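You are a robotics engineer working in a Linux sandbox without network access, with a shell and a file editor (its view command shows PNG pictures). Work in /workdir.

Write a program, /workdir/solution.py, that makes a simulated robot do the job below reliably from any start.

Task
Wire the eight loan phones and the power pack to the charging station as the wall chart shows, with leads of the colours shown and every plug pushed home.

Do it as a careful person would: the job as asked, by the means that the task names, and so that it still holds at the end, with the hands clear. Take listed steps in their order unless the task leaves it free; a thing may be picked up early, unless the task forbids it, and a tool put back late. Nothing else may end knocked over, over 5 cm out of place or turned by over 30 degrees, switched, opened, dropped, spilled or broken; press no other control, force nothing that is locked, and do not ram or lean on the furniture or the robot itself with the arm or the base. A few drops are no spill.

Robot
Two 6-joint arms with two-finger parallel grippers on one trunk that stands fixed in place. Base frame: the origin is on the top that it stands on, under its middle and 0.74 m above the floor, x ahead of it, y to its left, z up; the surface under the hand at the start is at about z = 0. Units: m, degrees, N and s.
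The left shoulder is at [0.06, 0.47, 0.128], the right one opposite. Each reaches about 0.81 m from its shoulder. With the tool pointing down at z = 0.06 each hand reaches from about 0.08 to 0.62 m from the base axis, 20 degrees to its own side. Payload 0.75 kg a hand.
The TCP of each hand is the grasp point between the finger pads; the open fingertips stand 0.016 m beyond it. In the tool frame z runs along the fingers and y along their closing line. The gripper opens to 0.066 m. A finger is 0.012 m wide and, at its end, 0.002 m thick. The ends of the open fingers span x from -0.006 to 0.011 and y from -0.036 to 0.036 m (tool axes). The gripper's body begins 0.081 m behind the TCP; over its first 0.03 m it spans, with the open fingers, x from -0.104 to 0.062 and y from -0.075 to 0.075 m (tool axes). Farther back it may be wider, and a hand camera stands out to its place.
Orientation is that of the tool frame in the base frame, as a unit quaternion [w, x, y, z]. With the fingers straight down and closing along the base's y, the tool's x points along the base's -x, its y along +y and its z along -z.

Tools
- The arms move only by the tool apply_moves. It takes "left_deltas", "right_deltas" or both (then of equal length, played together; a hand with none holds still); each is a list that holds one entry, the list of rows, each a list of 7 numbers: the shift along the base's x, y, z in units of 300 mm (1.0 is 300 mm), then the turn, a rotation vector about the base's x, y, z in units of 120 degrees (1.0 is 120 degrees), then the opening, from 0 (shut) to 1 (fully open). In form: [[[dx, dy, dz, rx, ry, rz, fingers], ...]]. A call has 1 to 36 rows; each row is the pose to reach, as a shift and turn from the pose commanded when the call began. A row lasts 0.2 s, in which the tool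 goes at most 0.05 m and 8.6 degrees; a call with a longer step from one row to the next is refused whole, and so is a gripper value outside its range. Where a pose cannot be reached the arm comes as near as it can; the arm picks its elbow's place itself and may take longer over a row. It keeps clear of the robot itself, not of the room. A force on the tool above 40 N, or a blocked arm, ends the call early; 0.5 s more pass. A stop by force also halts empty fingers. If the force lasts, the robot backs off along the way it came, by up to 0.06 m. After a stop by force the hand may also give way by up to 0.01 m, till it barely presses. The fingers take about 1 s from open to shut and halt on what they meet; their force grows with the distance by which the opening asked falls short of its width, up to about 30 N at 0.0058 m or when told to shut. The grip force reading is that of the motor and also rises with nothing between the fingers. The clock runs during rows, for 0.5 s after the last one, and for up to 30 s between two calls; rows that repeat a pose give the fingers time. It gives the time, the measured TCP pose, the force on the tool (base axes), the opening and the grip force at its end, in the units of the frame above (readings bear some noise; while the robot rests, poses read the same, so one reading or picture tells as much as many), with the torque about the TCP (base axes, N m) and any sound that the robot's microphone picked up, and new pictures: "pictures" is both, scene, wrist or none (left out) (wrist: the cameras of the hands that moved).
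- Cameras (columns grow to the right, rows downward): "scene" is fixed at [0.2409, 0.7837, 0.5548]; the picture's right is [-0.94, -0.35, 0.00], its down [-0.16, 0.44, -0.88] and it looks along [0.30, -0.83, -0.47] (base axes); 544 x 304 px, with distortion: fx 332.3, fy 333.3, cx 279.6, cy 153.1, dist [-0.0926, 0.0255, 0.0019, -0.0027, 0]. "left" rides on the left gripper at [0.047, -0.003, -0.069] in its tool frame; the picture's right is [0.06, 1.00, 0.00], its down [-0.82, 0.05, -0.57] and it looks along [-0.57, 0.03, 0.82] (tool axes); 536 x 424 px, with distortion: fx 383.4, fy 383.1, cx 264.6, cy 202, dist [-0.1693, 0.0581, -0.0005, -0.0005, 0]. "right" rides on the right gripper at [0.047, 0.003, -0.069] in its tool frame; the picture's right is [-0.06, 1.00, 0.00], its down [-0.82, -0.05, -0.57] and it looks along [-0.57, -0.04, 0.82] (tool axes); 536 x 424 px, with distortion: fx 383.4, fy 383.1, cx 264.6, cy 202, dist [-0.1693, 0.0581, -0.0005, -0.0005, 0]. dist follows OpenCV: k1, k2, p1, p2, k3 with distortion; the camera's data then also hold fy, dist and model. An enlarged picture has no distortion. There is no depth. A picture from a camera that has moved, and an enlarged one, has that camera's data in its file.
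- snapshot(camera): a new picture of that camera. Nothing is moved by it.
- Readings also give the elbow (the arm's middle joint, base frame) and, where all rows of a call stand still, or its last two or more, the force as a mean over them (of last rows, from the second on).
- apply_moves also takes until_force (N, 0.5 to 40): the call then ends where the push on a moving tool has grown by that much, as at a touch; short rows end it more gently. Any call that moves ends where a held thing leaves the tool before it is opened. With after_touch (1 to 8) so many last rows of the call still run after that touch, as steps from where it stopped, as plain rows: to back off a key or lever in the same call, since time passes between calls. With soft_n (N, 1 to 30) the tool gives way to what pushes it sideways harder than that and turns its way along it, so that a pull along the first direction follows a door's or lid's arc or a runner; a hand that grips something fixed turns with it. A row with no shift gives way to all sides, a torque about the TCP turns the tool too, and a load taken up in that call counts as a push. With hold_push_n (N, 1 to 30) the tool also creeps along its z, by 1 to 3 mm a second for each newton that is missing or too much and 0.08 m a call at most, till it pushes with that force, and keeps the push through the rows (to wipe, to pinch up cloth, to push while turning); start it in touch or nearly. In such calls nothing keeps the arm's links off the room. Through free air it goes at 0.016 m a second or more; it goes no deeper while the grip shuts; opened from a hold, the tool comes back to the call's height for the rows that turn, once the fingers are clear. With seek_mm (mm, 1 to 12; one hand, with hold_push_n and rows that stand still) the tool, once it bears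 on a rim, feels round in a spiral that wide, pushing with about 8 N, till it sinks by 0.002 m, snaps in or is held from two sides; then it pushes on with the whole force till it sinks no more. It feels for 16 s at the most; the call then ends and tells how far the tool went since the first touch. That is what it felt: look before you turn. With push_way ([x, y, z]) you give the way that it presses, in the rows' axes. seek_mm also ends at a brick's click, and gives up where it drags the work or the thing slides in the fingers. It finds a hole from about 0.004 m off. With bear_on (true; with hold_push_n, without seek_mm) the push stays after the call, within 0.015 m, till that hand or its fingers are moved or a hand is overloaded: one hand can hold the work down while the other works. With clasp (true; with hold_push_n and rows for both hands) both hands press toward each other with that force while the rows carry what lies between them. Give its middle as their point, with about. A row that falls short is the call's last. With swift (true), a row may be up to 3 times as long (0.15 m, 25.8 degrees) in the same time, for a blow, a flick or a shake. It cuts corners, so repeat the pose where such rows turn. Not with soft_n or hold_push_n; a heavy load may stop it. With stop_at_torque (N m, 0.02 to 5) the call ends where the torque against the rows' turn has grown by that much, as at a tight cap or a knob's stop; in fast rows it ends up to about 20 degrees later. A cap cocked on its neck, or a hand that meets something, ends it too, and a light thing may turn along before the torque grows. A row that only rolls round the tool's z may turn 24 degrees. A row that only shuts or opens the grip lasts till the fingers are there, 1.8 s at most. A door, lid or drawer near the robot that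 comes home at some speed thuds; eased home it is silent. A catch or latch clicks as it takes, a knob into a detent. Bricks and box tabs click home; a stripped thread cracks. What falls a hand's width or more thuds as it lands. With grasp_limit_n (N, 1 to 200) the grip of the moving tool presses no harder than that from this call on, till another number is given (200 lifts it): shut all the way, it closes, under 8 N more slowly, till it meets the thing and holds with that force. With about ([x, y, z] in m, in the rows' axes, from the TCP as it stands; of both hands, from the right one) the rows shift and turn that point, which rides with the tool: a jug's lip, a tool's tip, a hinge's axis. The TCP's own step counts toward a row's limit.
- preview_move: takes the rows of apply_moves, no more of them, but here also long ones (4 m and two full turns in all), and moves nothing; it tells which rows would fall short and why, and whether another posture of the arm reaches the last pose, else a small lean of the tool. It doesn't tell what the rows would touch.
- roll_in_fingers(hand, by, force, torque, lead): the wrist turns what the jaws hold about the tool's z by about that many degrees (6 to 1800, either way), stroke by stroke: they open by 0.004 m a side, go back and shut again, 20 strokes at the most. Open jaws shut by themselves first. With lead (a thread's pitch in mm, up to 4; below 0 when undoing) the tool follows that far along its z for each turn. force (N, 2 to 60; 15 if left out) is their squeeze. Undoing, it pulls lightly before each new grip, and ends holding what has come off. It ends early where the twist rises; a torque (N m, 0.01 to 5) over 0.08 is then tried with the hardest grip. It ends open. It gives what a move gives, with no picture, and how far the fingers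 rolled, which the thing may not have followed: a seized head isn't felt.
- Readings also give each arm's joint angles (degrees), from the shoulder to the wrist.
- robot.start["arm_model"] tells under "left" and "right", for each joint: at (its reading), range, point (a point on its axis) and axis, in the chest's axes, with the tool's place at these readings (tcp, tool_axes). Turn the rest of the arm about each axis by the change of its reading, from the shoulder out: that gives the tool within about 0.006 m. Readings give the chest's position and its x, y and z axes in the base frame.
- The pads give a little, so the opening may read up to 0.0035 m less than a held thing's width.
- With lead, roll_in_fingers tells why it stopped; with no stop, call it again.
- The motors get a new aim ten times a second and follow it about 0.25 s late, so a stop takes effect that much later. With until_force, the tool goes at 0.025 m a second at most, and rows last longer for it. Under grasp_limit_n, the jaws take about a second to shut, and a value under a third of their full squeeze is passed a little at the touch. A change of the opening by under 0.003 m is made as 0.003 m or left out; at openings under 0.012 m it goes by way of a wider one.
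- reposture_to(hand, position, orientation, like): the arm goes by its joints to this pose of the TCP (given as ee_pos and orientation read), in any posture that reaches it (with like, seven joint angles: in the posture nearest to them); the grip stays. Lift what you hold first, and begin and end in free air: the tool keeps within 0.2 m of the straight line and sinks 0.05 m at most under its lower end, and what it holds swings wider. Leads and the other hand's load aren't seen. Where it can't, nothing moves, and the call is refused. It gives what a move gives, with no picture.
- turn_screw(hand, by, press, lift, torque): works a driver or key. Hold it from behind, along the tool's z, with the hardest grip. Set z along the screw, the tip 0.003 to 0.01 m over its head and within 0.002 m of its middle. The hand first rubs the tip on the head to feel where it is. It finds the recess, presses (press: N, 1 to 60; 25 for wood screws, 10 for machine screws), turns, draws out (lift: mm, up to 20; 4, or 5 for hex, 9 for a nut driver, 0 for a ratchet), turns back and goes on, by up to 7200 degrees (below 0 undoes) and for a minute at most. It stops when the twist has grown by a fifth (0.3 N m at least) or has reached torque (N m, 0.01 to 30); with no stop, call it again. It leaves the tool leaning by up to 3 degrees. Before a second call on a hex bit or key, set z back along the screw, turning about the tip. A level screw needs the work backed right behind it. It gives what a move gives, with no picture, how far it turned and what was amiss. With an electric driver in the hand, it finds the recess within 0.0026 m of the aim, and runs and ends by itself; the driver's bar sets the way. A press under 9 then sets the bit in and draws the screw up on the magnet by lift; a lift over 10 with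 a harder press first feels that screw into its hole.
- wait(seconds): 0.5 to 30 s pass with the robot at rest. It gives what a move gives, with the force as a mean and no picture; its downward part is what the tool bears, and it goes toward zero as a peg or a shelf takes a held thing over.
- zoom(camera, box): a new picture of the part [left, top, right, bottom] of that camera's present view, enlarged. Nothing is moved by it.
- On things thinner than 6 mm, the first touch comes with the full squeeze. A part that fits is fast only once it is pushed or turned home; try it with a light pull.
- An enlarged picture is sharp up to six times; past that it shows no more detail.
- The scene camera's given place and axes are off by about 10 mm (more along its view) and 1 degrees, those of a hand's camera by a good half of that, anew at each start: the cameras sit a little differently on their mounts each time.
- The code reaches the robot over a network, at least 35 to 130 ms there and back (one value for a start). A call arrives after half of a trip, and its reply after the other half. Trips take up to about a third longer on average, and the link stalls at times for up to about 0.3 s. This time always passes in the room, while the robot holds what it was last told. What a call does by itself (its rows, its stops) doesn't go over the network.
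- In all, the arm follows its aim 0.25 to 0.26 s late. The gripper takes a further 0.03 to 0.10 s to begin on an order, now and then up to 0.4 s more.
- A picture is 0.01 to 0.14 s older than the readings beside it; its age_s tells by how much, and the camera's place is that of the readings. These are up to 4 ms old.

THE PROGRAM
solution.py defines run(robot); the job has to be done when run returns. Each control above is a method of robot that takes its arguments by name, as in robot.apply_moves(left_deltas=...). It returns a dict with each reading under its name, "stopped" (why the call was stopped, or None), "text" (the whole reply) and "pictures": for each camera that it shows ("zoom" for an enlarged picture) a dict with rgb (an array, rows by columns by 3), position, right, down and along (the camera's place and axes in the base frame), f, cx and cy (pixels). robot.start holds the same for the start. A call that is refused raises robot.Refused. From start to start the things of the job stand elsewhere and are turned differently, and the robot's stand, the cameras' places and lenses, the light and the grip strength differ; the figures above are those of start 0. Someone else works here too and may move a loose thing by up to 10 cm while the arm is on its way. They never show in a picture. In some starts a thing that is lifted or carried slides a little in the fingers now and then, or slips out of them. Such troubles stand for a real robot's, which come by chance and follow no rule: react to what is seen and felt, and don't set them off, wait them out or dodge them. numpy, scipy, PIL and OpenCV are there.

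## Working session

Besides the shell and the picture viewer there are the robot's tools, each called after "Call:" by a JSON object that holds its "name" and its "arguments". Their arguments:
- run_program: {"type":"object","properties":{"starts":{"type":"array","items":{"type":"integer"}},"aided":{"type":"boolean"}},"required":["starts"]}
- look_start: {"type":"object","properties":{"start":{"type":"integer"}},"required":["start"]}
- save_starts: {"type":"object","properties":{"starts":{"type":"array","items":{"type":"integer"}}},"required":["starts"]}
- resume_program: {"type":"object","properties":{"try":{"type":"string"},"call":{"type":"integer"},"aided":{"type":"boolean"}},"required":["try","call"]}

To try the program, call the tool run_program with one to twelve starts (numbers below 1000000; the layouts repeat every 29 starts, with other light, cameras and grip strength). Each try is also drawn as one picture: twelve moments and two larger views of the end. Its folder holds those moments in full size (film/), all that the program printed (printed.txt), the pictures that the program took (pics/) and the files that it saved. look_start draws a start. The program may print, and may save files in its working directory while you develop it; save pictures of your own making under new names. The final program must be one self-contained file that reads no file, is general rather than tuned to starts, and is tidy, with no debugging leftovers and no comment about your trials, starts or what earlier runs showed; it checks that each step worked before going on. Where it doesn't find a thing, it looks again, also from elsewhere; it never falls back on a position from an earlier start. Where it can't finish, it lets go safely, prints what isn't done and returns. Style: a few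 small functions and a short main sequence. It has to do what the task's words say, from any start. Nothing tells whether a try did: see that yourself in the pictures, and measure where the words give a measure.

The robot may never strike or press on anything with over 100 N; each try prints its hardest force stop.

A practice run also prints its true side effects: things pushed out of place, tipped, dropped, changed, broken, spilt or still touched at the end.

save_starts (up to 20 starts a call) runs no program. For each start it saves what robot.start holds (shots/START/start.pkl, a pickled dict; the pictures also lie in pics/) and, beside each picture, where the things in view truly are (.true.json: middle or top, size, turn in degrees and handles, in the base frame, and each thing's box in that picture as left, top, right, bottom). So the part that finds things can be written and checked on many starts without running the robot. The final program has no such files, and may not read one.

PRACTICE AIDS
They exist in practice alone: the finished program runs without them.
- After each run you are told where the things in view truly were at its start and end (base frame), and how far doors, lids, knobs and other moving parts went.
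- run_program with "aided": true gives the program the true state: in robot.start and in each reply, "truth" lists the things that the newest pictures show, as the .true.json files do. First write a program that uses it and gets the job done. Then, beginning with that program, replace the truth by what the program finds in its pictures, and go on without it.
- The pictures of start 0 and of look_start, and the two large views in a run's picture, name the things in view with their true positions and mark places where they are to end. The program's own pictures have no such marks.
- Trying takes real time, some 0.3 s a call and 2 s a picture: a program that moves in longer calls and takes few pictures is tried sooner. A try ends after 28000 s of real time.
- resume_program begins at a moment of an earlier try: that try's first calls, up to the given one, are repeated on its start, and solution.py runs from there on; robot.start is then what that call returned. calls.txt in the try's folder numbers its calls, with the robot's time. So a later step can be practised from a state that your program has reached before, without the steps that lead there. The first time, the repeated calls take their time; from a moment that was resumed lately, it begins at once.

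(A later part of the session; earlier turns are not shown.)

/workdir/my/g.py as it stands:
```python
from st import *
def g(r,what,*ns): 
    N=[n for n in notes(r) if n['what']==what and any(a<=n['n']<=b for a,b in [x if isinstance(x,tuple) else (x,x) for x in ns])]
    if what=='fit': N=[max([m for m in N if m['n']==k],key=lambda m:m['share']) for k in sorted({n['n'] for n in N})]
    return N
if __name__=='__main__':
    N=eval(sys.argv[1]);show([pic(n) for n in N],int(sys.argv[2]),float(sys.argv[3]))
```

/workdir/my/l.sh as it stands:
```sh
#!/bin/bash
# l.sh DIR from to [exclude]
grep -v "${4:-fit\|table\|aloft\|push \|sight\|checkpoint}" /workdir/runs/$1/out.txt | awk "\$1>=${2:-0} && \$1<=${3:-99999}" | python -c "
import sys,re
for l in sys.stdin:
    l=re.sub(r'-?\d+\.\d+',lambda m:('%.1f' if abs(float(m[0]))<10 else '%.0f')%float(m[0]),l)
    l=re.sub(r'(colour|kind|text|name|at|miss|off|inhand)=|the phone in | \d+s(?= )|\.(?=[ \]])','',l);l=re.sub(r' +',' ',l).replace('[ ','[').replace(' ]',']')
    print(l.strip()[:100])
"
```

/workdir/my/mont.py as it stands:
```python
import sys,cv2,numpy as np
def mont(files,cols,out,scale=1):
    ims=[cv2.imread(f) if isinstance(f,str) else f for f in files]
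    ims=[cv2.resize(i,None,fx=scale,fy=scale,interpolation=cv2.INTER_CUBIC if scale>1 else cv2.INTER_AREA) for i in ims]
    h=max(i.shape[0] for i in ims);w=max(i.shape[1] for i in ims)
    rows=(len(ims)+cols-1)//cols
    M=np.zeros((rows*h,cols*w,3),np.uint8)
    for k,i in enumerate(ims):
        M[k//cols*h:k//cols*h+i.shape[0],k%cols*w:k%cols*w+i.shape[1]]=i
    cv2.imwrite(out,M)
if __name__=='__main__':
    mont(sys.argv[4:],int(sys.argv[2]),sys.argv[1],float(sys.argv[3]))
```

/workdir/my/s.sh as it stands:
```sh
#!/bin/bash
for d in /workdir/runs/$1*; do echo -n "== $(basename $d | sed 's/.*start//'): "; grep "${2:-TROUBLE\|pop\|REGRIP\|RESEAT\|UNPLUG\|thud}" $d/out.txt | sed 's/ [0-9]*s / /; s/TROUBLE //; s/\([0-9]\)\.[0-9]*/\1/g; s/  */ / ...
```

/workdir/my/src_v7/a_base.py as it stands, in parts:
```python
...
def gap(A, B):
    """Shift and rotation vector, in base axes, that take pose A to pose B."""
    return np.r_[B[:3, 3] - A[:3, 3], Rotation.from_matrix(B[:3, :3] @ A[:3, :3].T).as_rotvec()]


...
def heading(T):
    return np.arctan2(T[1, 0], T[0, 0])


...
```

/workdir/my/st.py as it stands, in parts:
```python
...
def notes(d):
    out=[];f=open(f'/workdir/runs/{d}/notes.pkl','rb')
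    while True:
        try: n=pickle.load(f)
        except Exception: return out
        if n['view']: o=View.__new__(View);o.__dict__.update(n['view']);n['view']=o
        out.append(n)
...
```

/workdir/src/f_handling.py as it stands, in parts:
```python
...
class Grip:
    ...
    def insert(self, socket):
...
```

Call:
{"name": "run_program", "arguments": {"starts": [118,120,121,122,126,128,131,132,134,135,138,142]}}

```text
start 118: the program ran to its end; ended at 1020 s after 516 calls; force stops 3, the hardest at 40 N; side effects: none; picture: runs/047_start118/film.png
truly, at the start (base frame, m): white lead middle [0.277, 0.353, 0.002]; wide plug middle [0.369, 0.377, 0.004], turned -87.0 degrees; narrow plug middle [0.371, 0.337, 0.004], turned -87.0 degrees; red lead middle [0.246, 0.266, 0.002]; wide plug middle [0.341, 0.272, 0.004], turned -99.0 degrees; narrow plug middle [0.334, 0.233, 0.004], turned -99.0 degrees; white lead middle [0.286, 0.169, 0.002]; wide plug middle [0.377, 0.195, 0.004], turned -86.0 degrees; narrow plug middle [0.379, 0.155, 0.004], turned -86.0 degrees; red lead middle [0.288, 0.095, 0.002]; wide plug middle [0.38, 0.116, 0.004], turned -90.0 degrees; narrow plug middle [0.38, 0.076, 0.004], turned -90.0 degrees; red lead middle [0.267, 0.02, 0.002]; wide plug middle [0.36, 0.04, 0.004], turned -90.0 degrees; narrow plug middle [0.359, 0.0, 0.004], turned -90.0 degrees; white lead middle [0.285, -0.051, 0.002]
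truly, at the end (base frame, m): white lead middle [0.364, 0.263, 0.022]; wide plug middle [0.413, 0.316, 0.028], turned -87.0 degrees; narrow plug middle [0.467, 0.251, 0.067], turned -87.0 degrees; red lead middle [0.374, 0.061, 0.022]; wide plug middle [0.423, 0.113, 0.028], turned -87.0 degrees; narrow plug middle [0.478, 0.048, 0.067], turned -87.0 degrees; white lead middle [0.368, 0.195, 0.022]; wide plug middle [0.416, 0.248, 0.028], turned -85.0 degrees; narrow plug middle [0.471, 0.183, 0.067], turned -87.0 degrees; red lead middle [0.377, 0.102, 0.036]; wide plug middle [0.428, 0.045, 0.028], turned -87.0 degrees; narrow plug middle [0.474, 0.114, 0.067], turned -87.0 degrees; red lead middle [0.369, 0.263, 0.039]; wide plug middle [0.42, 0.181, 0.028], turned -90.0 degrees; narrow plug middle [0.463, 0.319, 0.067], turned -87.0 degrees; white lead middle [0.386, -0.143, 0.023]
All leads are wired and their plugs are home.
real 2594 cpu 128

start 120: the program ran to its end; ended at 1072 s after 528 calls; force stops 7, the hardest at 40 N; side effects: none; picture: runs/047_start120/film.png
truly, at the start (base frame, m): white lead middle [0.297, 0.227, 0.002]; wide plug middle [0.384, 0.265, 0.004], turned -79.0 degrees; narrow plug middle [0.391, 0.225, 0.004], turned -79.0 degrees; red lead middle [0.276, 0.169, 0.002]; wide plug middle [0.369, 0.191, 0.004], turned -90.0 degrees; narrow plug middle [0.369, 0.151, 0.004], turned -90.0 degrees; white lead middle [0.262, 0.059, 0.002]; wide plug middle [0.348, 0.099, 0.004], turned -77.0 degrees; narrow plug middle [0.357, 0.06, 0.004], turned -77.0 degrees; red lead middle [0.252, -0.012, 0.002]; wide plug middle [0.342, 0.019, 0.004], turned -83.0 degrees; narrow plug middle [0.346, -0.021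, 0.004], turned -83.0 degrees; red lead middle [0.309, -0.059, 0.002]; wide plug middle [0.403, -0.043, 0.004], turned -93.0 degrees; narrow plug middle [0.401, -0.083, 0.004], turned -93.0 degrees; white lead middle [0.291, -0.171, 0.002]
truly, at the end (base frame, m): white lead middle [0.394, 0.165, 0.023]; wide plug middle [0.448, 0.214, 0.028], turned -93.0 degrees; narrow plug middle [0.497, 0.144, 0.067], turned -91.0 degrees; red lead middle [0.394, 0.002, 0.035]; wide plug middle [0.441, -0.059, 0.028], turned -92.0 degrees; narrow plug middle [0.493, 0.007, 0.067], turned -91.0 degrees; white lead middle [0.393, 0.096, 0.023]; wide plug middle [0.447, 0.145, 0.028], turned -90.0 degrees; red lead middle [0.388, -0.038, 0.023]; wide plug middle [0.444, 0.009, 0.028], turned -91.0 degrees; red lead middle [0.4, 0.161, 0.04]; wide plug middle [0.445, 0.077, 0.028], turned -92.0 degrees; narrow plug middle [0.498, 0.211, 0.067], turned -90.0 degrees; white lead middle [0.393, -0.179, 0.038]; wide plug middle [0.437, -0.263, 0.028], turned -91.0 degrees; white lead middle [0.387, -0.244, 0.023]
All leads are wired and their plugs are home.
real 2706 cpu 131

start 121: the program ran to its end; ended at 983 s after 511 calls; force stops 2, the hardest at 40 N; side effects: none; picture: runs/047_start121/film.png
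truly, at the start (base frame, m): white lead middle [0.24, 0.293, 0.002]; wide plug middle [0.326, 0.251, 0.004], turned -129.0 degrees; narrow plug middle [0.3, 0.22, 0.004], turned -129.0 degrees; red lead middle [0.244, 0.167, 0.002]; wide plug middle [0.339, 0.177, 0.004], turned -97.0 degrees; narrow plug middle [0.334, 0.137, 0.004], turned -97.0 degrees; white lead middle [0.283, 0.076, 0.002]; wide plug middle [0.376, 0.096, 0.004], turned -90.0 degrees; narrow plug middle [0.376, 0.056, 0.004], turned -90.0 degrees; red lead middle [0.28, -0.017, 0.002]; wide plug middle [0.371, 0.017, 0.004], turned -78.0 degrees; narrow plug middle [0.373, -0.022, 0.004], turned -81.0 degrees; red lead middle [0.283, -0.08, 0.003]; wide plug middle [0.374, -0.059, 0.004], turned -87.0 degrees; narrow plug middle [0.377, -0.096, 0.004], turned -90.0 degrees; white lead middle [0.259, -0.132, 0.002]
truly, at the end (base frame, m): white lead middle [0.363, 0.157, 0.022]; wide plug middle [0.411, 0.211, 0.028], turned -85.0 degrees; red lead middle [0.385, -0.048, 0.024]; wide plug middle [0.428, 0.008, 0.028], turned -85.0 degrees; narrow plug middle [0.483, -0.056, 0.067], turned -85.0 degrees; white lead middle [0.369, 0.089, 0.022]; wide plug middle [0.417, 0.144, 0.028], turned -85.0 degrees; red lead middle [0.379, -0.003, 0.042]; wide plug middle [0.433, -0.06, 0.028], turned -87.0 degrees; narrow plug middle [0.478, 0.012, 0.067], turned -85.0 degrees; red lead middle [0.369, 0.155, 0.039]; wide plug middle [0.422, 0.076, 0.028], turned -85.0 degrees; white lead middle [0.398, -0.248, 0.023]; wide plug middle [0.445, -0.196, 0.028], turned -85.0 degrees; narrow plug middle [0.501, -0.259, 0.068], turned -86.0 degrees; white lead middle [0.398, -0.185, 0.038]
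All leads are wired and their plugs are home.
real 2571 cpu 109

start 122: the program ran to its end; ended at 1105 s after 560 calls; force stops 1, the hardest at 40 N; side effects: none; picture: runs/047_start122/film.png
truly, at the start (base frame, m): white lead middle [0.24, 0.386, 0.002]; wide plug middle [0.332, 0.364, 0.004], turned -116.0 degrees; narrow plug middle [0.314, 0.328, 0.004], turned -116.0 degrees; red lead middle [0.169, 0.242, 0.003]; wide plug middle [0.262, 0.263, 0.004], turned -87.0 degrees; narrow plug middle [0.262, 0.223, 0.004], turned -94.0 degrees; white lead middle [0.175, 0.199, 0.003]; wide plug middle [0.267, 0.19, 0.005], turned -111.0 degrees; narrow plug middle [0.256, 0.144, 0.004], turned -113.0 degrees; red lead middle [0.265, 0.118, 0.002]; wide plug middle [0.333, 0.187, 0.004], turned -82.0 degrees; narrow plug middle [0.338, 0.147, 0.004], turned -82.0 degrees; red lead middle [0.197, 0.017, 0.002]; wide plug middle [0.289, 0.04, 0.004], turned -88.0 degrees; narrow plug middle [0.29, 0.0, 0.004], turned -88.0 degrees; white lead middle [0.181, -0.043, 0.002]
truly, at the end (base frame, m): white lead middle [0.321, 0.246, 0.022]; wide plug middle [0.367, 0.302, 0.028], turned -84.0 degrees; narrow plug middle [0.425, 0.239, 0.067], turned -83.0 degrees; red lead middle [0.344, 0.087, 0.036]; wide plug middle [0.399, 0.031, 0.028], turned -84.0 degrees; narrow plug middle [0.441, 0.105, 0.067], turned -83.0 degrees; white lead middle [0.37, -0.159, 0.023]; wide plug middle [0.414, -0.104, 0.028], turned -83.0 degrees; narrow plug middle [0.472, -0.166, 0.067], turned -84.0 degrees; red lead middle [0.366, 0.015, 0.026]; wide plug middle [0.391, 0.099, 0.028], turned -83.0 degrees; narrow plug middle [0.448, 0.038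, 0.067], turned -83.0 degrees; red lead middle [0.326, 0.243, 0.04]; wide plug middle [0.383, 0.167, 0.028], turned -83.0 degrees; narrow plug middle [0.417, 0.306, 0.067], turned -83.0 degrees; white lead middle [0.329, 0.178, 0.023]
All leads are wired and their plugs are home.
real 2829 cpu 128

start 126: the program ran to its end; ended at 1060 s after 547 calls; force stops 1, the hardest at 40 N; side effects: none; picture: runs/047_start126/film.png
truly, at the start (base frame, m): white lead middle [0.228, 0.267, 0.002]; wide plug middle [0.318, 0.296, 0.004], turned -84.0 degrees; narrow plug middle [0.322, 0.256, 0.004], turned -84.0 degrees; red lead middle [0.195, 0.204, 0.002]; wide plug middle [0.289, 0.218, 0.004], turned -94.0 degrees; narrow plug middle [0.286, 0.178, 0.004], turned -94.0 degrees; white lead middle [0.238, 0.117, 0.002]; wide plug middle [0.329, 0.146, 0.004], turned -85.0 degrees; narrow plug middle [0.332, 0.106, 0.004], turned -85.0 degrees; red lead middle [0.233, 0.049, 0.002]; wide plug middle [0.326, 0.07, 0.004], turned -90.0 degrees; narrow plug middle [0.326, 0.03, 0.004], turned -90.0 degrees; red lead middle [0.217, -0.031, 0.002]; wide plug middle [0.31, -0.01, 0.004], turned -90.0 degrees; narrow plug middle [0.31, -0.05, 0.004], turned -90.0 degrees; white lead middle [0.243, -0.104, 0.002]
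truly, at the end (base frame, m): white lead middle [0.356, 0.219, 0.022]; wide plug middle [0.41, 0.267, 0.028], turned -92.0 degrees; red lead middle [0.353, 0.012, 0.023]; wide plug middle [0.403, 0.063, 0.028], turned -92.0 degrees; white lead middle [0.353, 0.153, 0.022]; wide plug middle [0.408, 0.199, 0.028], turned -92.0 degrees; red lead middle [0.352, 0.057, 0.042]; wide plug middle [0.4, -0.005, 0.028], turned -93.0 degrees; narrow plug middle [0.453, 0.061, 0.067], turned -92.0 degrees; red lead middle [0.361, 0.217, 0.039]; wide plug middle [0.405, 0.132, 0.028], turned -94.0 degrees; narrow plug middle [0.46, 0.265, 0.067], turned -92.0 degrees; white lead middle [0.343, -0.188, 0.024]; wide plug middle [0.396, -0.141, 0.028], turned -92.0 degrees; white lead middle [0.35, -0.125, 0.039]; wide plug middle [0.394, -0.209, 0.028], turned -92.0 degrees
All leads are wired and their plugs are home.
real 2588 cpu 128

start 128: the program ran to its end; ended at 1074 s after 555 calls; force stops 3, the hardest at 40 N; side effects: none; picture: runs/047_start128/film.png
truly, at the start (base frame, m): wide plug middle [0.315, 0.335, 0.004], turned -84.0 degrees; narrow plug middle [0.319, 0.295, 0.004], turned -84.0 degrees; red lead middle [0.229, 0.174, 0.002]; wide plug middle [0.314, 0.224, 0.004], turned -69.0 degrees; narrow plug middle [0.318, 0.19, 0.004], turned -68.0 degrees; white lead middle [0.238, 0.133, 0.004]; wide plug middle [0.335, 0.144, 0.004], turned -93.0 degrees; narrow plug middle [0.326, 0.106, 0.004], turned -91.0 degrees; red lead middle [0.211, 0.044, 0.002]; wide plug middle [0.303, 0.069, 0.004], turned -87.0 degrees; red lead middle [0.233, -0.027, 0.002]; wide plug middle [0.326, -0.006, 0.004], turned -90.0 degrees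; narrow plug middle [0.326, -0.046, 0.004], turned -90.0 degrees; white lead middle [0.234, -0.109, 0.002]; wide plug middle [0.324, -0.079, 0.004], turned -84.0 degrees; narrow plug middle [0.328, -0.119, 0.004], turned -84.0 degrees
truly, at the end (base frame, m): white lead middle [0.322, 0.216, 0.023]; red lead middle [0.312, 0.015, 0.023]; wide plug middle [0.368, 0.06, 0.028], turned -93.0 degrees; narrow plug middle [0.415, -0.01, 0.067], turned -94.0 degrees; white lead middle [0.32, 0.147, 0.022]; narrow plug middle [0.421, 0.125, 0.067], turned -92.0 degrees; red lead middle [0.318, 0.054, 0.042]; wide plug middle [0.365, -0.008, 0.028], turned -93.0 degrees; narrow plug middle [0.418, 0.057, 0.067], turned -92.0 degrees; red lead middle [0.328, 0.213, 0.04]; wide plug middle [0.371, 0.128, 0.028], turned -93.0 degrees; white lead middle [0.305, -0.19, 0.024]; wide plug middle [0.359, -0.144, 0.028], turned -92.0 degrees; narrow plug middle [0.406, -0.214, 0.068], turned -93.0 degrees; white lead middle [0.314, -0.128, 0.037]; wide plug middle [0.356, -0.212, 0.028], turned -93.0 degrees
All leads are wired and their plugs are home.
real 2748 cpu 125

start 131: the program ran to its end; ended at 1067 s after 550 calls; force stops 2, the hardest at 40 N; side effects: none; picture: runs/047_start131/film.png
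truly, at the start (base frame, m): white lead middle [0.228, 0.263, 0.002]; wide plug middle [0.31, 0.31, 0.004], turned -72.0 degrees; narrow plug middle [0.322, 0.272, 0.004], turned -73.0 degrees; red lead middle [0.172, 0.23, 0.003]; wide plug middle [0.266, 0.207, 0.005], turned -112.0 degrees; narrow plug middle [0.249, 0.181, 0.004], turned -110.0 degrees; white lead middle [0.215, 0.139, 0.002]; wide plug middle [0.31, 0.146, 0.004], turned -99.0 degrees; narrow plug middle [0.304, 0.106, 0.004], turned -99.0 degrees; red lead middle [0.233, 0.049, 0.002]; wide plug middle [0.326, 0.07, 0.004], turned -90.0 degrees; narrow plug middle [0.326, 0.03, 0.004], turned -90.0 degrees; red lead middle [0.211, -0.036, 0.002]; wide plug middle [0.302, -0.008, 0.004], turned -86.0 degrees; narrow plug middle [0.305, -0.048, 0.004], turned -86.0 degrees; white lead middle [0.228, -0.105, 0.002]
truly, at the end (base frame, m): white lead middle [0.311, 0.218, 0.023]; wide plug middle [0.361, 0.269, 0.028], turned -89.0 degrees; narrow plug middle [0.415, 0.203, 0.067], turned -88.0 degrees; red lead middle [0.316, 0.016, 0.023]; wide plug middle [0.369, 0.066, 0.028], turned -89.0 degrees; narrow plug middle [0.42, -0.001, 0.067], turned -88.0 degrees; white lead middle [0.313, 0.151, 0.023]; wide plug middle [0.365, 0.201, 0.028], turned -88.0 degrees; narrow plug middle [0.417, 0.135, 0.067], turned -88.0 degrees; red lead middle [0.319, 0.056, 0.041]; wide plug middle [0.371, -0.002, 0.028], turned -88.0 degrees; narrow plug middle [0.419, 0.067, 0.067], turned -88.0 degrees; red lead middle [0.317, 0.215, 0.039]; wide plug middle [0.367, 0.134, 0.028], turned -89.0 degrees; narrow plug middle [0.413, 0.27, 0.067], turned -88.0 degrees; white lead middle [0.325, -0.189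, 0.023]
All leads are wired and their plugs are home.
real 2611 cpu 128

start 132: the program ran to its end; ended at 1162 s after 620 calls; force stops 3, the hardest at 40 N; side effects: none; picture: runs/047_start132/film.png
truly, at the start (base frame, m): white lead middle [0.23, 0.232, 0.002]; wide plug middle [0.32, 0.261, 0.004], turned -84.0 degrees; narrow plug middle [0.324, 0.221, 0.004], turned -84.0 degrees; red lead middle [0.234, 0.16, 0.002]; wide plug middle [0.326, 0.185, 0.004], turned -87.0 degrees; narrow plug middle [0.328, 0.145, 0.004], turned -87.0 degrees; white lead middle [0.289, 0.114, 0.002]; wide plug middle [0.386, 0.114, 0.004], turned -111.0 degrees; narrow plug middle [0.371, 0.077, 0.004], turned -111.0 degrees; red lead middle [0.277, -0.044, 0.003]; wide plug middle [0.351, 0.013, 0.004], turned -63.0 degrees; narrow plug middle [0.365, -0.009, 0.004], turned -60.0 degrees; red lead middle [0.278, -0.085, 0.003]; wide plug middle [0.369, -0.062, 0.005], turned -89.0 degrees; narrow plug middle [0.373, -0.099, 0.004], turned -87.0 degrees; white lead middle [0.289, -0.145, 0.002]
truly, at the end (base frame, m): white lead middle [0.365, 0.165, 0.023]; wide plug middle [0.417, 0.216, 0.028], turned -90.0 degrees; narrow plug middle [0.467, 0.147, 0.067], turned -90.0 degrees; red lead middle [0.37, 0.162, 0.038]; wide plug middle [0.418, 0.08, 0.028], turned -90.0 degrees; narrow plug middle [0.467, 0.215, 0.067], turned -89.0 degrees; white lead middle [0.377, 0.089, 0.02]; wide plug middle [0.417, 0.147, 0.028], turned -89.0 degrees; narrow plug middle [0.468, 0.08, 0.067], turned -90.0 degrees; red lead middle [0.37, -0.043, 0.024]; wide plug middle [0.417, 0.011, 0.028], turned -90.0 degrees; narrow plug middle [0.468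, -0.057, 0.067], turned -90.0 degrees; red lead middle [0.37, -0.178, 0.023]; wide plug middle [0.418, -0.125, 0.028], turned -90.0 degrees; white lead middle [0.373, -0.178, 0.036]; wide plug middle [0.419, -0.26, 0.029], turned -91.0 degrees
All leads are wired and their plugs are home.
real 2873 cpu 145

start 134: the program ran to its end; ended at 1450 s after 775 calls; force stops 3, the hardest at 40 N; side effects: none; picture: runs/047_start134/film.png
truly, at the start (base frame, m): white lead middle [0.292, 0.392, 0.002]; wide plug middle [0.385, 0.373, 0.004], turned -114.0 degrees; narrow plug middle [0.368, 0.337, 0.004], turned -114.0 degrees; red lead middle [0.311, 0.321, 0.002]; wide plug middle [0.4, 0.286, 0.004], turned -124.0 degrees; narrow plug middle [0.377, 0.253, 0.004], turned -124.0 degrees; white lead middle [0.274, 0.188, 0.002]; wide plug middle [0.366, 0.211, 0.004], turned -88.0 degrees; narrow plug middle [0.367, 0.171, 0.004], turned -88.0 degrees; red lead middle [0.312, 0.128, 0.002]; wide plug middle [0.407, 0.127, 0.004], turned -103.0 degrees; narrow plug middle [0.398, 0.088, 0.004], turned -103.0 degrees; red lead middle [0.269, 0.047, 0.002]; wide plug middle [0.364, 0.043, 0.004], turned -104.0 degrees; narrow plug middle [0.354, 0.005, 0.004], turned -104.0 degrees; white lead middle [0.298, -0.057, 0.004]
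truly, at the end (base frame, m): white lead middle [0.387, 0.266, 0.023]; wide plug middle [0.439, 0.316, 0.028], turned -90.0 degrees; narrow plug middle [0.489, 0.248, 0.067], turned -90.0 degrees; red lead middle [0.384, 0.064, 0.025]; wide plug middle [0.438, 0.113, 0.028], turned -91.0 degrees; narrow plug middle [0.489, 0.046, 0.067], turned -93.0 degrees; white lead middle [0.387, 0.198, 0.022]; wide plug middle [0.439, 0.248, 0.028], turned -89.0 degrees; narrow plug middle [0.489, 0.18, 0.067], turned -90.0 degrees; red lead middle [0.392, 0.263, 0.039]; wide plug middle [0.439, 0.181, 0.028], turned -90.0 degrees; narrow plug middle [0.489, 0.316, 0.067], turned -89.0 degrees; red lead middle [0.389, -0.075, 0.024]; wide plug middle [0.439, -0.023, 0.028], turned -90.0 degrees; narrow plug middle [0.489, -0.092, 0.067], turned -89.0 degrees; white lead middle [0.387, -0.137, 0.022]
All leads are wired and their plugs are home.
real 3694 cpu 171

start 135: the program ran to its end; ended at 1069 s after 551 calls; force stops 3, the hardest at 40 N; side effects: none; picture: runs/047_start135/film.png
truly, at the start (base frame, m): white lead middle [0.12, 0.292, 0.002]; wide plug middle [0.203, 0.339, 0.004], turned -73.0 degrees; narrow plug middle [0.214, 0.3, 0.004], turned -73.0 degrees; red lead middle [0.238, 0.288, 0.002]; wide plug middle [0.314, 0.349, 0.004], turned -80.0 degrees; narrow plug middle [0.321, 0.31, 0.004], turned -80.0 degrees; white lead middle [0.203, 0.196, 0.002]; wide plug middle [0.295, 0.22, 0.004], turned -88.0 degrees; narrow plug middle [0.296, 0.18, 0.004], turned -88.0 degrees; red lead middle [0.146, 0.088, 0.002]; wide plug middle [0.236, 0.127, 0.004], turned -77.0 degrees; narrow plug middle [0.238, 0.087,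 0.004], turned -77.0 degrees; red lead middle [0.167, 0.036, 0.003]; wide plug middle [0.26, 0.05, 0.004], turned -95.0 degrees; narrow plug middle [0.259, 0.009, 0.004], turned -92.0 degrees; white lead middle [0.147, -0.048, 0.002]
truly, at the end (base frame, m): white lead middle [0.307, 0.195, 0.022]; wide plug middle [0.359, 0.243, 0.028], turned -90.0 degrees; narrow plug middle [0.409, 0.176, 0.067], turned -91.0 degrees; red lead middle [0.318, 0.032, 0.025]; wide plug middle [0.359, 0.108, 0.028], turned -90.0 degrees; narrow plug middle [0.409, 0.039, 0.067], turned -90.0 degrees; white lead middle [0.308, 0.262, 0.022]; wide plug middle [0.361, 0.312, 0.028], turned -90.0 degrees; narrow plug middle [0.41, 0.243, 0.067], turned -91.0 degrees; red lead middle [0.311, 0.101, 0.036]; wide plug middle [0.359, 0.039, 0.028], turned -91.0 degrees; narrow plug middle [0.409, 0.107, 0.067], turned -90.0 degrees; red lead middle [0.314, 0.259, 0.038]; wide plug middle [0.36, 0.176, 0.028], turned -91.0 degrees; narrow plug middle [0.411, 0.31, 0.067], turned -90.0 degrees; white lead middle [0.306, -0.146, 0.022]
All leads are wired and their plugs are home.
real 2740 cpu 119

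start 138: the program ran to its end; ended at 1745 s after 960 calls; force stops 0; side effects: cs black lead b is still touched; picture: runs/047_start138/film.png
truly, at the start (base frame, m): white lead middle [0.117, 0.304, 0.002]; wide plug middle [0.205, 0.339, 0.004], turned -80.0 degrees; narrow plug middle [0.211, 0.3, 0.004], turned -80.0 degrees; red lead middle [0.11, 0.189, 0.002]; wide plug middle [0.199, 0.221, 0.004], turned -82.0 degrees; narrow plug middle [0.205, 0.182, 0.004], turned -82.0 degrees; white lead middle [0.068, 0.08, 0.003]; wide plug middle [0.162, 0.094, 0.004], turned -94.0 degrees; narrow plug middle [0.159, 0.054, 0.004], turned -94.0 degrees; red lead middle [0.133, 0.05, 0.002]; wide plug middle [0.226, 0.07, 0.004], turned -90.0 degrees; red lead middle [0.129, -0.017, 0.002]; wide plug middle [0.224, -0.004, 0.004], turned -95.0 degrees; narrow plug middle [0.22, -0.044, 0.004], turned -95.0 degrees; white lead middle [0.133, -0.102, 0.002]; wide plug middle [0.226, -0.082, 0.004], turned -90.0 degrees
truly, at the end (base frame, m): white lead middle [0.205, 0.208, 0.022]; wide plug middle [0.256, 0.259, 0.028], turned -89.0 degrees; red lead middle [0.211, 0.004, 0.022]; white lead middle [0.208, 0.138, 0.022]; wide plug middle [0.258, 0.19, 0.028], turned -87.0 degrees; red lead middle [0.216, 0.046, 0.034]; wide plug middle [0.265, -0.013, 0.028], turned -88.0 degrees; red lead middle [0.211, 0.204, 0.039]; wide plug middle [0.26, 0.123, 0.028], turned -89.0 degrees; white lead middle [0.221, -0.135, 0.037]; wide plug middle [0.27, -0.217, 0.028], turned -90.0 degrees; white lead middle [0.219, -0.201, 0.021]; wide plug middle [0.269, -0.149, 0.028], turned -88.0 degrees; red lead middle [0.219, -0.135, 0.023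]; wide plug middle [0.267, -0.081, 0.028], turned -89.0 degrees; black lead middle [0.161, -0.278, 0.007]
too many troubles
real 4337 cpu 188

start 142: the program ran to its end; ended at 1926 s after 908 calls; force stops 0; side effects: none; picture: runs/047_start142/film.png
truly, at the start (base frame, m): white lead middle [0.176, 0.264, 0.002]; wide plug middle [0.26, 0.307, 0.004], turned -75.0 degrees; narrow plug middle [0.27, 0.269, 0.004], turned -75.0 degrees; red lead middle [0.111, 0.199, 0.002]; wide plug middle [0.203, 0.224, 0.004], turned -87.0 degrees; narrow plug middle [0.204, 0.184, 0.004], turned -87.0 degrees; white lead middle [0.15, 0.105, 0.003]; wide plug middle [0.24, 0.146, 0.004], turned -75.0 degrees; red lead middle [0.129, 0.054, 0.003]; wide plug middle [0.219, 0.063, 0.005], turned -97.0 degrees; red lead middle [0.141, -0.019, 0.002]; wide plug middle [0.234, 0.0, 0.004], turned -91.0 degrees; white lead middle [0.107, -0.11, 0.003]; wide plug middle [0.199, -0.088, 0.005], turned -90.0 degrees; narrow plug middle [0.2, -0.128, 0.004], turned -89.0 degrees; white lead middle [0.168, -0.089, 0.002]
truly, at the end (base frame, m): white lead middle [0.257, 0.212, 0.022]; wide plug middle [0.31, 0.261, 0.028], turned -91.0 degrees; red lead middle [0.256, 0.007, 0.021]; white lead middle [0.255, 0.145, 0.022]; wide plug middle [0.309, 0.193, 0.028], turned -91.0 degrees; red lead middle [0.199, -0.075, 0.021]; wide plug middle [0.304, -0.079, 0.028], turned 89.0 degrees; red lead middle [0.262, 0.209, 0.038]; wide plug middle [0.307, 0.125, 0.028], turned -91.0 degrees; white lead middle [0.258, -0.132, 0.037]; wide plug middle [0.302, -0.215, 0.028], turned -91.0 degrees; white lead middle [0.251, -0.195, 0.023]; wide plug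 middle [0.303, -0.147, 0.028], turned -91.0 degrees; narrow plug middle [0.352, -0.215, 0.068], turned -91.0 degrees; red lead middle [0.258, 0.051, 0.038]; wide plug middle [0.305, -0.011, 0.028], turned -91.0 degrees
Not wired: port 6 to the phone in bay 7.
real 4546 cpu 297
```

```bash
cd /workdir/my; rm -rf src_v8; cp -r ../src src_v8; bash s.sh 047 "TROUBLE\|pop\|REGRIP\|RESEAT\|UNPLUG\|thud\|TOW" 38
```

```text
== 118: 
== 120: 
== 121: 
== 122: 225 REGRIP;377 REGRIP;
== 126: 140 REGRIP;
== 128: 
== 131: 194 cut;
== 132: 331 bay 4 does not show;503 shifted;
== 134: 485 DC IN does not show;526 DC IN does not show;577 DC IN does not show;607 REGRIP;711 RESEAT port 5;717 pop;
== 135: 125 REGRIP;
== 138: 71 REGRIP;141 REGRIP;402 REGRIP;419 REGRIP;484 shifted;602 REGRIP;642 cut;671 relay;703 relay;735 relay;767 relay;800 relay;832 relay;864 relay;896 relay;928 relay;960 relay;
== 142: 183 REGRIP;390 shifted;437 REGRIP;455 REGRIP;472 REGRIP;509 relay;541 relay;573 relay;605 relay;637 relay;669 relay;701 relay;733 relay;
```

```bash
cd /workdir/my; X="table\|fit\|first\|down\|peck\|push\|sight\|check\|aloft tilt=0.0 yaw=-\?0"; bash l.sh 047_start138 598 704 "$X" | cut -c1-200; echo; bash l.sh 047_start142 384 542 "$X" | cut -c1-130
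```

```text
600 lies [-178 -120 5.0 -1.4 6.4 -0.8] pitch=11 arm=right crowding=29
602 grasp width=9.3 [3.1 0 -1.1] lean=14
602 REGRIP
602 PARK black barrel [-90 -270 5.0 0 0 4.6] cost=27 awkward=0
603 aloft tilt=30 yaw=32
604 top tangled=True side=-1 z=493
617 lies [-89 -272 4.3 0.2 6.8 -12] pitch=22 arm=right crowding=1.2
619 grasp width=9.3 [2.9 0 0.4] lean=25
621 top tangled=False side=-1 z=354
629 reply heard: snap
629 SEATED DC IN
635 landed [37 -6.3 5.0 0 0 -6] crowding=3.5
637 pack [-13 -369 28 0 0 0.5]
639 lies [-39 -323 6.5 4.3 2.7 -5.7] pitch=22 arm=right crowding=3.5
641 grasp width=9.3 [3.9 0 -0.7] lean=25
642 reply right hand out of reach, approached as far as the arm can: row 10 (row 10: the arm would m
642 TROUBLE a move was cut short
644 reply right hand out of reach, approached as far as the arm can: row 5 (row 5: the arm would mee
665 landed [14 -24 5.0 0 0 -24] crowding=6.2
667 pack [-13 -369 28 0 0 0.4]
669 lies [-58 -341 3.8 -0.6 -3.3 -23] pitch=0.0 arm=right crowding=6.2
671 grasp width=9.3 [2.8 0 3.9] lean=-3.5
697 landed [12 -20 5.0 0 0 -24] crowding=1.4
699 pack [-13 -369 28 0 0 0.2]
701 lies [-59 -337 3.7 -0.3 -3.1 -22] pitch=0.0 arm=right crowding=1.4
703 grasp width=9.3 [3.1 0 3.2] lean=-3.0

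384 aloft tilt=40 yaw=-36
385 top tangled=True side=-1 z=500
386 aloft tilt=50 yaw=-26
390 TROUBLE the plug has shifted in the fingers
420 lies [-79 -320 5.0 -1.6 -0.8 -68] pitch=22 arm=right crowding=0.2
422 grasp width=9.5 [3.4 0 1.5] lean=21
422 PARK black barrel [-180 -135 5.0 0 0 4.6] cost=825 awkward=1
424 top tangled=False side=-1 z=356
435 lies [-73 -100 7.9 -47 4.6 -12] pitch=22 arm=right crowding=38
437 grasp width=7.3 [2.2 0 -2.1] lean=22
437 REGRIP
437 PARK red wide [-90 0 4.4 0 0 4.6] cost=276 awkward=0
438 aloft tilt=30 yaw=32
439 top tangled=True side=-1 z=492
452 lies [-89 -0.0 7.3 -54 5.1 16] pitch=22 arm=right crowding=214
455 grasp width=3.5 [-14 0 -3.4] lean=25
455 REGRIP
455 PARK red wide [-90 -45 4.4 0 0 4.6] cost=106 awkward=0
456 aloft tilt=50 yaw=0.0
457 top tangled=True side=-1 z=504
470 lies [-94 -45 7.4 -35 -3.2 8.7] pitch=22 arm=right crowding=62
472 grasp width=16 [2.7 0 -0.5] lean=22
472 REGRIP
472 PARK red wide [-90 -285 4.4 0 0 4.6] cost=406 awkward=0
473 aloft tilt=40 yaw=0.0
474 top tangled=True side=-1 z=498
487 lies [-88 -287 4.4 -10 -1.7 8.8] pitch=22 arm=right crowding=17
489 grasp width=15 [3.4 0 1.2] lean=21
490 aloft tilt=10 yaw=20
491 top tangled=True side=-1 z=480
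499 reply heard: snap
499 SEATED port 6
505 landed [3.4 69 3.6 0 0 6] crowding=17
507 lies [-64 -76 4.5 89 4.8 12] pitch=22 arm=right crowding=17
509 grasp width=5.9 [2.8 1.3 12] lean=17
537 landed [5.4 19 3.6 0 0 -6] crowding=2.8
539 lies [-61 -131 4.0 88 -11 0.4] pitch=22 arm=right crowding=2.8
541 grasp width=5.9 [2.3 0.5 13] lean=14
```

```bash
cd /workdir/my; X="table\|first\|down\|peck\|push\|check\|aloft tilt=0.0 yaw=-\?0"; bash l.sh 047_start142 365 392 "$X" | cut -c1-130; grep "^64[24].*reply" ../runs/047_start138/out.txt | cut -c1-260; python g.py "g('047_start142','table',(372,379))[-1:]+g('047_start142','fit',(379,390))+g('047_start142','table',(431,434))[-1:]+g('047_start142','table',(445,451))[-1:]+g('047_start142','table',(463,469))[-1:]+g('047_start142','table',(480,486))[-1:]+g('047_start142','table',505)+g('047_start142','fit',507)+g('047_start142','table',537)" 5 0.6
```

```text
367 fit red narrow share=0.8
367 sight slip=[-0.6 -0.2 -0.2 0.1 -0.2 -0.4] port=[0 0.2 -0.2] score=1.0
370 reply heard: snap
370 SEATED bay 4
381 fit red wide share=0.4
381 fit red narrow share=0.4
381 fit red wide share=0.9
381 fit red wide share=0.6
381 fit red wide share=0.5
381 fit red wide share=0.3
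381 fit red wide share=0.3
381 fit red wide share=0.2
381 fit red wide share=0.3
381 fit red narrow share=0.6
381 fit red narrow share=0.5
381 fit red narrow share=0.4
381 fit red narrow share=0.3
381 fit red narrow share=0.3
381 fit red narrow share=0.2
381 fit red narrow share=0.2
381 lies [-160 145 8.0 -50 -6.9 14] pitch=22 arm=left crowding=92
383 grasp width=16 [3.5 0 0.3] lean=22
384 aloft tilt=40 yaw=-36
385 top tangled=True side=-1 z=500
386 aloft tilt=50 yaw=-26
390 fit red wide share=0.3
390 sight slip=[2.1 -3.4 4.7 0.2 -3.0 0.3] port=[0 -0.3 -0.0] score=0.7
390 TROUBLE the plug has shifted in the fingers
642 1305s    reply text=right hand out of reach, approached as far as the arm can: row 10 (row 10: the arm would meet the robot's body; short by 0.004 m and 0.0 degrees)
644 1309s    reply text=right hand out of reach, approached as far as the arm can: row 5 (row 5: the arm would meet the robot's body; short by 0.009 m and 0.0 degrees)
```

View /workdir/my/m.png

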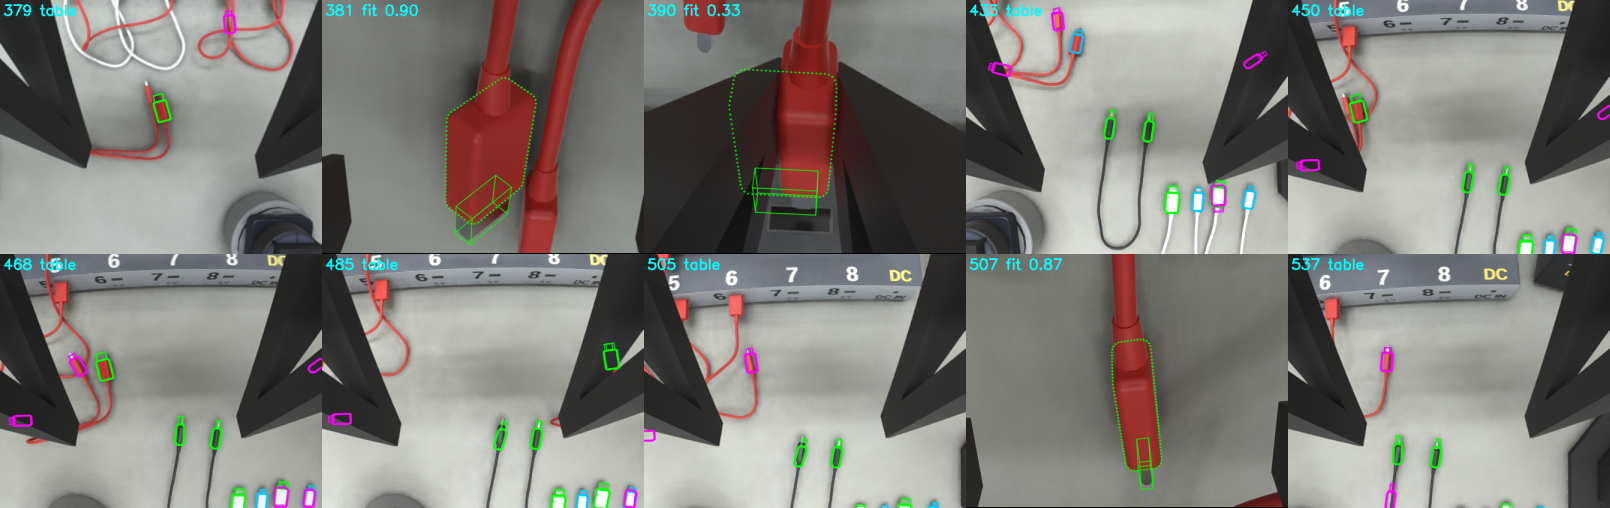

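```bash
cd /workdir/my; X="table\|fit\|first\|down\|peck\|push\|sight\|check\|aloft tilt=0.0 yaw=-\?0\|snap\|landed"; bash l.sh 047_start142 40 300 "$X" | grep -B2 -A3 "PARK red" | cut -c1-100; python - <<'E'
from PIL import Image
im=Image.open('/workdir/runs/047_start142/film.png');print(im.size)
import os;print(sorted(os.listdir('/workdir/runs/047_start142/film')))
E
python g.py "g('047_start142','table',(20,50))[2:8]+g('047_start142','table',(392,418))[1:5]" 5 0.6
```

```text
54 lies [-105 234 4.0 -0.0 0.5 3.8] pitch=22 arm=left crowding=19
56 grasp width=15 [2.3 0 0.9] lean=23
56 PARK red wide [-200 210 4.4 0 0 4.6] cost=354 awkward=0
58 top tangled=False side=-1 z=355
69 lies [-68 160 4.5 -0.1 0.9 16] pitch=22 arm=left crowding=2.0
71 grasp width=15 [2.9 0 0.3] lean=23
--
90 lies [-229 161 3.2 -1.1 0.9 168] pitch=22 arm=left crowding=54
92 grasp width=12 [3.6 0 1.6] lean=23
92 PARK red narrow [-176 145 3.6 0 0 4.6] cost=71 awkward=0
93 aloft tilt=50 yaw=43
95 top tangled=True side=1 z=507
110 lies [-61 131 3.9 7.7 11 -70] pitch=22 arm=left crowding=10
112 grasp width=15 [2.2 0 -2.7] lean=25
112 PARK red wide [-250 195 4.4 0 0 4.6] cost=300 awkward=0
114 top tangled=True side=-1 z=471
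126 lies [-208 177 8.6 -46 44 -81] pitch=22 arm=left crowding=12
128 grasp width=7.3 [0.9 0 -0.4] lean=21
128 PARK red wide [-180 150 4.4 0 0 4.6] cost=78 awkward=0
130 top tangled=True side=-1 z=471
144 lies [-50 321 4.5 -0.1 1.2 16] pitch=22 arm=left crowding=5.7
146 grasp width=15 [3.5 0 0.2] lean=23
(1280, 1000)
['00_0s.png', '01_47s.png', '02_99s.png', '03_171s.png', '04_283s.png', '05_443s.png', '06_681s.png', '07_847s.png', '08_1054s.png', '09_1298s.png', '10_1597s.png', '11_1926s.png']
```

View /workdir/my/m.png

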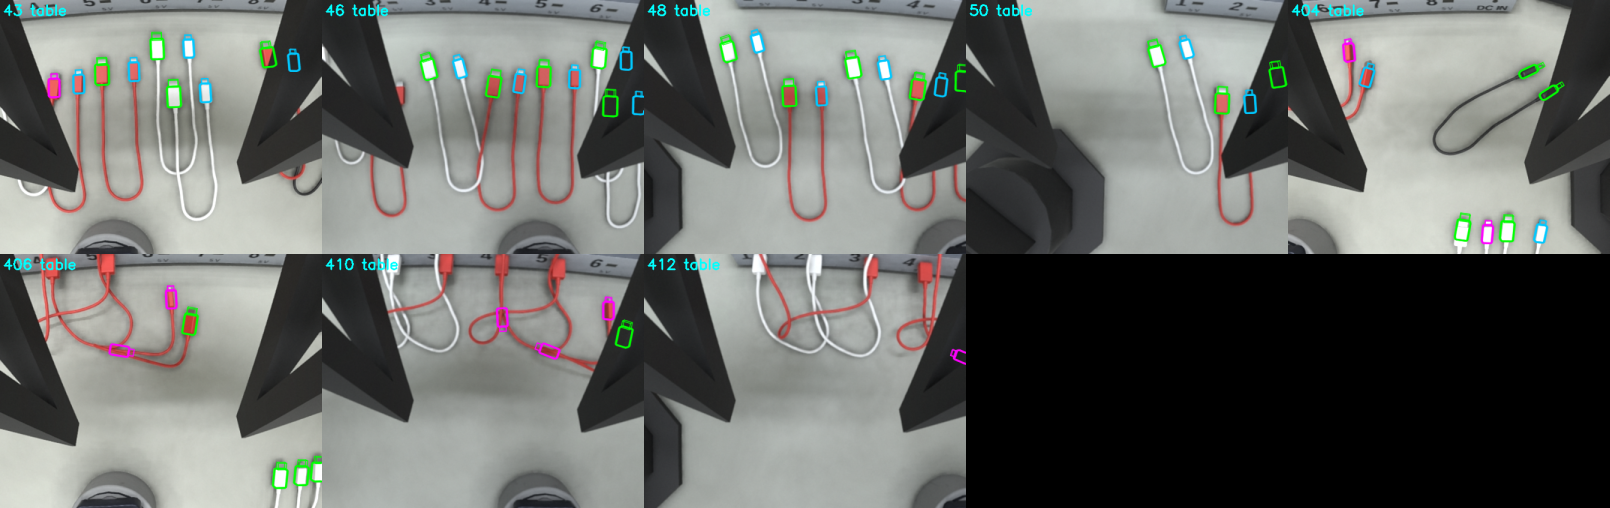

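```bash
cd /workdir/my; X="table\|fit\|first\|down\|peck\|push\|sight\|check\|snap\|landed"; bash l.sh 047_start142 69 90 "$X" | cut -c1-100; python g.py "g('047_start142','table',(78,142))[:8]+g('047_start142','fit',110,126)" 5 0.6
```

```text
69 lies [-68 160 4.5 -0.1 0.9 16] pitch=22 arm=left crowding=2.0
71 grasp width=15 [2.9 0 0.3] lean=23
71 PARK white wide [-280 285 4.4 0 0 4.6] cost=1353 awkward=1
72 aloft tilt=50 yaw=-0.0
74 top tangled=True side=-1 z=505
75 aloft tilt=0.0 yaw=-0.0
90 lies [-229 161 3.2 -1.1 0.9 168] pitch=22 arm=left crowding=54
```

View /workdir/my/m.png

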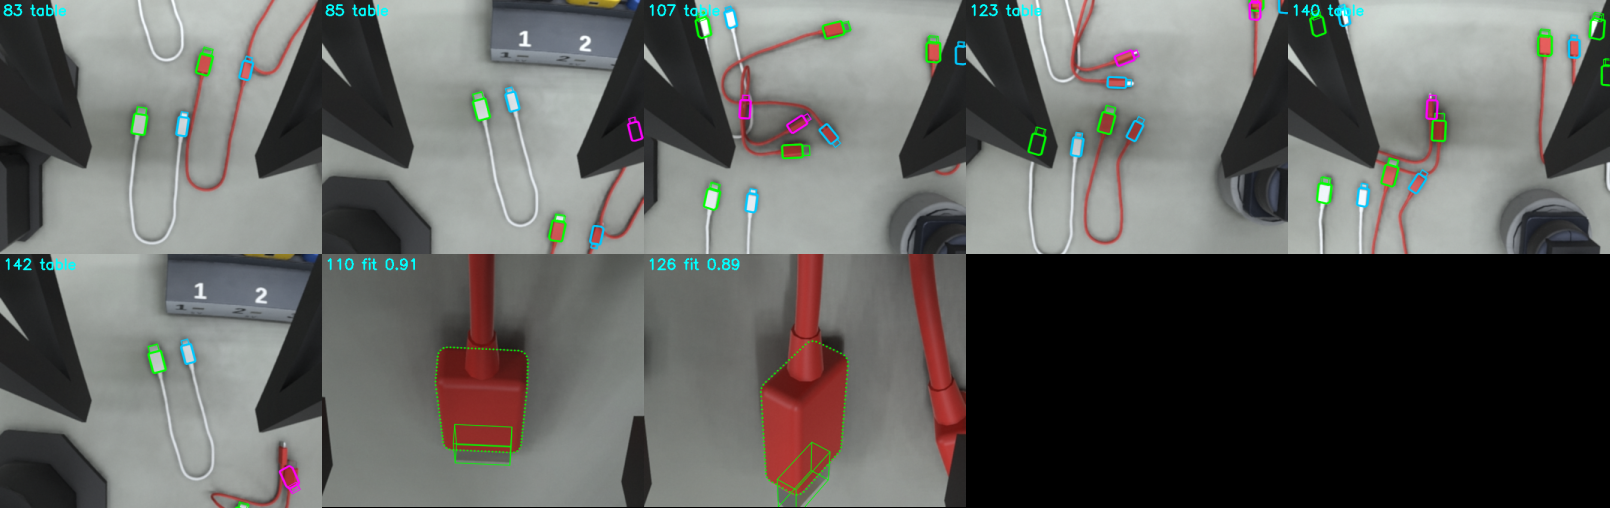

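```bash
cd /workdir/my; cat st.py | head -60; python g.py "g('047_start142','table',83)+g('047_start142','fit',90)+g('047_start142','table',(478,484))" 3 1; python - <<'E'
import sys;sys.path.insert(0,'/workdir/my')
from st import *
for n in notes('047_start142'):
    if n['what']=='table' and n['n'] in (83,482,483):
        for p,c in zip(n['_plugs'],n['_cables']):
            if p[0]=='red': print(n['n'],p[1],np.round(gap(np.eye(4),p[2])/U),p[3],len(c[0]),c[1:],round(sum(heading(inv(a) @ b) for a, b in itertools.pairwise(c[0])),1))
E
```

```text
import sys;sys.path.insert(0,'/workdir/my')
from dev import *;load(globals())
from mont import mont
def state(s,run='006'):
    d=f'/workdir/runs/{run}_start{s}/'
    st=pickle.load(open(d+'state.pkl','rb'))
    vs=[]
    for v in st['views']:
        o=View.__new__(View);o.__dict__.update(v);vs.append(o)
    st['views']=vs
    return st
def show(ims,cols=3,scale=1,out='/workdir/my/m.png'):
    L=[]
    for i in ims:
        i=np.asarray(i)
        if i.dtype==bool: i=i*255
        i=np.clip(i,0,255).astype('uint8')
        L.append(np.ascontiguousarray(i[...,::-1]) if i.ndim==3 else np.dstack([i]*3))
    mont(L,cols,out,scale)
def kept(d,name='views.pkl'):
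    st=pickle.load(open(f'/workdir/runs/{d}/{name}','rb'));vs=[]
    for v in st['views']:
        o=View.__new__(View);o.__dict__.update(v);o.rgb=o.rgb.astype('f');o.grey=o.rgb.mean(2);vs.append(o)
    st['views']=vs
    return st
def wire(img,view,T,lo,hi,col=(0,255,0),k=1):
    P=np.array(list(itertools.product(*zip(lo,hi))))*MM
    px=(view.project(carry(T,P))+0.5)*k-0.5
    for i in range(8):
        for b in (1,2,4):
            if not i&b: cv2.line(img,tuple((px[i]*16).astype(int)),tuple((px[i|b]*16).astype(int)),col,1,cv2.LINE_AA,4)
    return img
def u8(v): return np.ascontiguousarray(v.rgb.astype('uint8'))
def draw(im,v,pose,kind,col=(0,255,0)):
    P,N=outline(v,pose,kind)
    for p in v.project(carry(pose,P)): cv2.circle(im,tuple((p*16).astype(int)),16,col,-1,cv2.LINE_AA,4)
    l,w,h=kind.pin/MM
    return wire(im,v,pose,(0,-w/2,-h/2),(l,w/2,h/2),col)
def old(s):
    """overhead+chart views of run 006 in the station frame"""
    st=state(s);W=shift(0,0,.0042)@inv(st['station'])
    for v in st['views']: v.pose=W@v.pose;v.rgb=v.rgb.astype('f')
    return st['views']
def notes(d):
    out=[];f=open(f'/workdir/runs/{d}/notes.pkl','rb')
    while True:
        try: n=pickle.load(f)
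        except Exception: return out
        if n['view']: o=View.__new__(View);o.__dict__.update(n['view']);n['view']=o
        out.append(n)
def fl(v):
    v.rgb=v.rgb.astype('f');v.grey=v.rgb.mean(2);return v
KN={k.name:k for k in (WIDE,NARROW,BARREL)}
def pic(n):
    v=fl(n['view']);im=u8(v)
    if 'pose' in n and 'kind' in n: draw(im,v,n['pose'],KN[n['kind']])
    for c,k,T,cr in n.get('_plugs',()):
        if v.inside(v.project(T[:3,3]),-20): draw(im,v,T,KN[k],(255,0,255) if cr>=1 else (0,255,0) if k!='narrow' else (0,200,255))
    if n['what'] in('side','raw','over','table','pack'): im=np.ascontiguousarray(im[::-1,::-1])
    cv2.putText(im,'%d %s %s'%(n['n'],n['what'],'%.2f'%n['share'] if 'share' in n else ''),(5,25),0,.8,(0,255,255),2)
83 wide [ -54. -205.    4.    0.    0.    6.] 0 60 (True, -1) 3.0
83 narrow [ -61. -244.    4.    0.    0.    0.] 0 60 (True, 1) -3.1
83 wide [-72.  10.   4.   0.   0.   0.] 0 60 (False, -1) 3.1
83 narrow [-73. -30.   4.   0.   0.   0.] 0 60 (False, 1) -3.2
83 narrow [-82.  42.   4.   0.   0.   0.] 0 60 (True, 1) -3.6
83 wide [-86.  71.   4.   0.   0.  -6.] 1 1 (True, -1) 0
83 wide [-200.  209.    4.    0.    0.  -12.] 0 60 (True, -1) 3.1
83 narrow [-205.  156.    4.    0.    0.  -12.] 0 60 (True, 1) -3.0
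483 narrow [-166.   80.    4.    0.    0.   90.] 3 1 (True, 1) 0
483 narrow [-90.  -6.   4.   0.   0.  30.] 2 1 (True, 1) 0
483 wide [ -90. -289.    4.    0.    0.    6.] 0 60 (True, -1) -0.5
```

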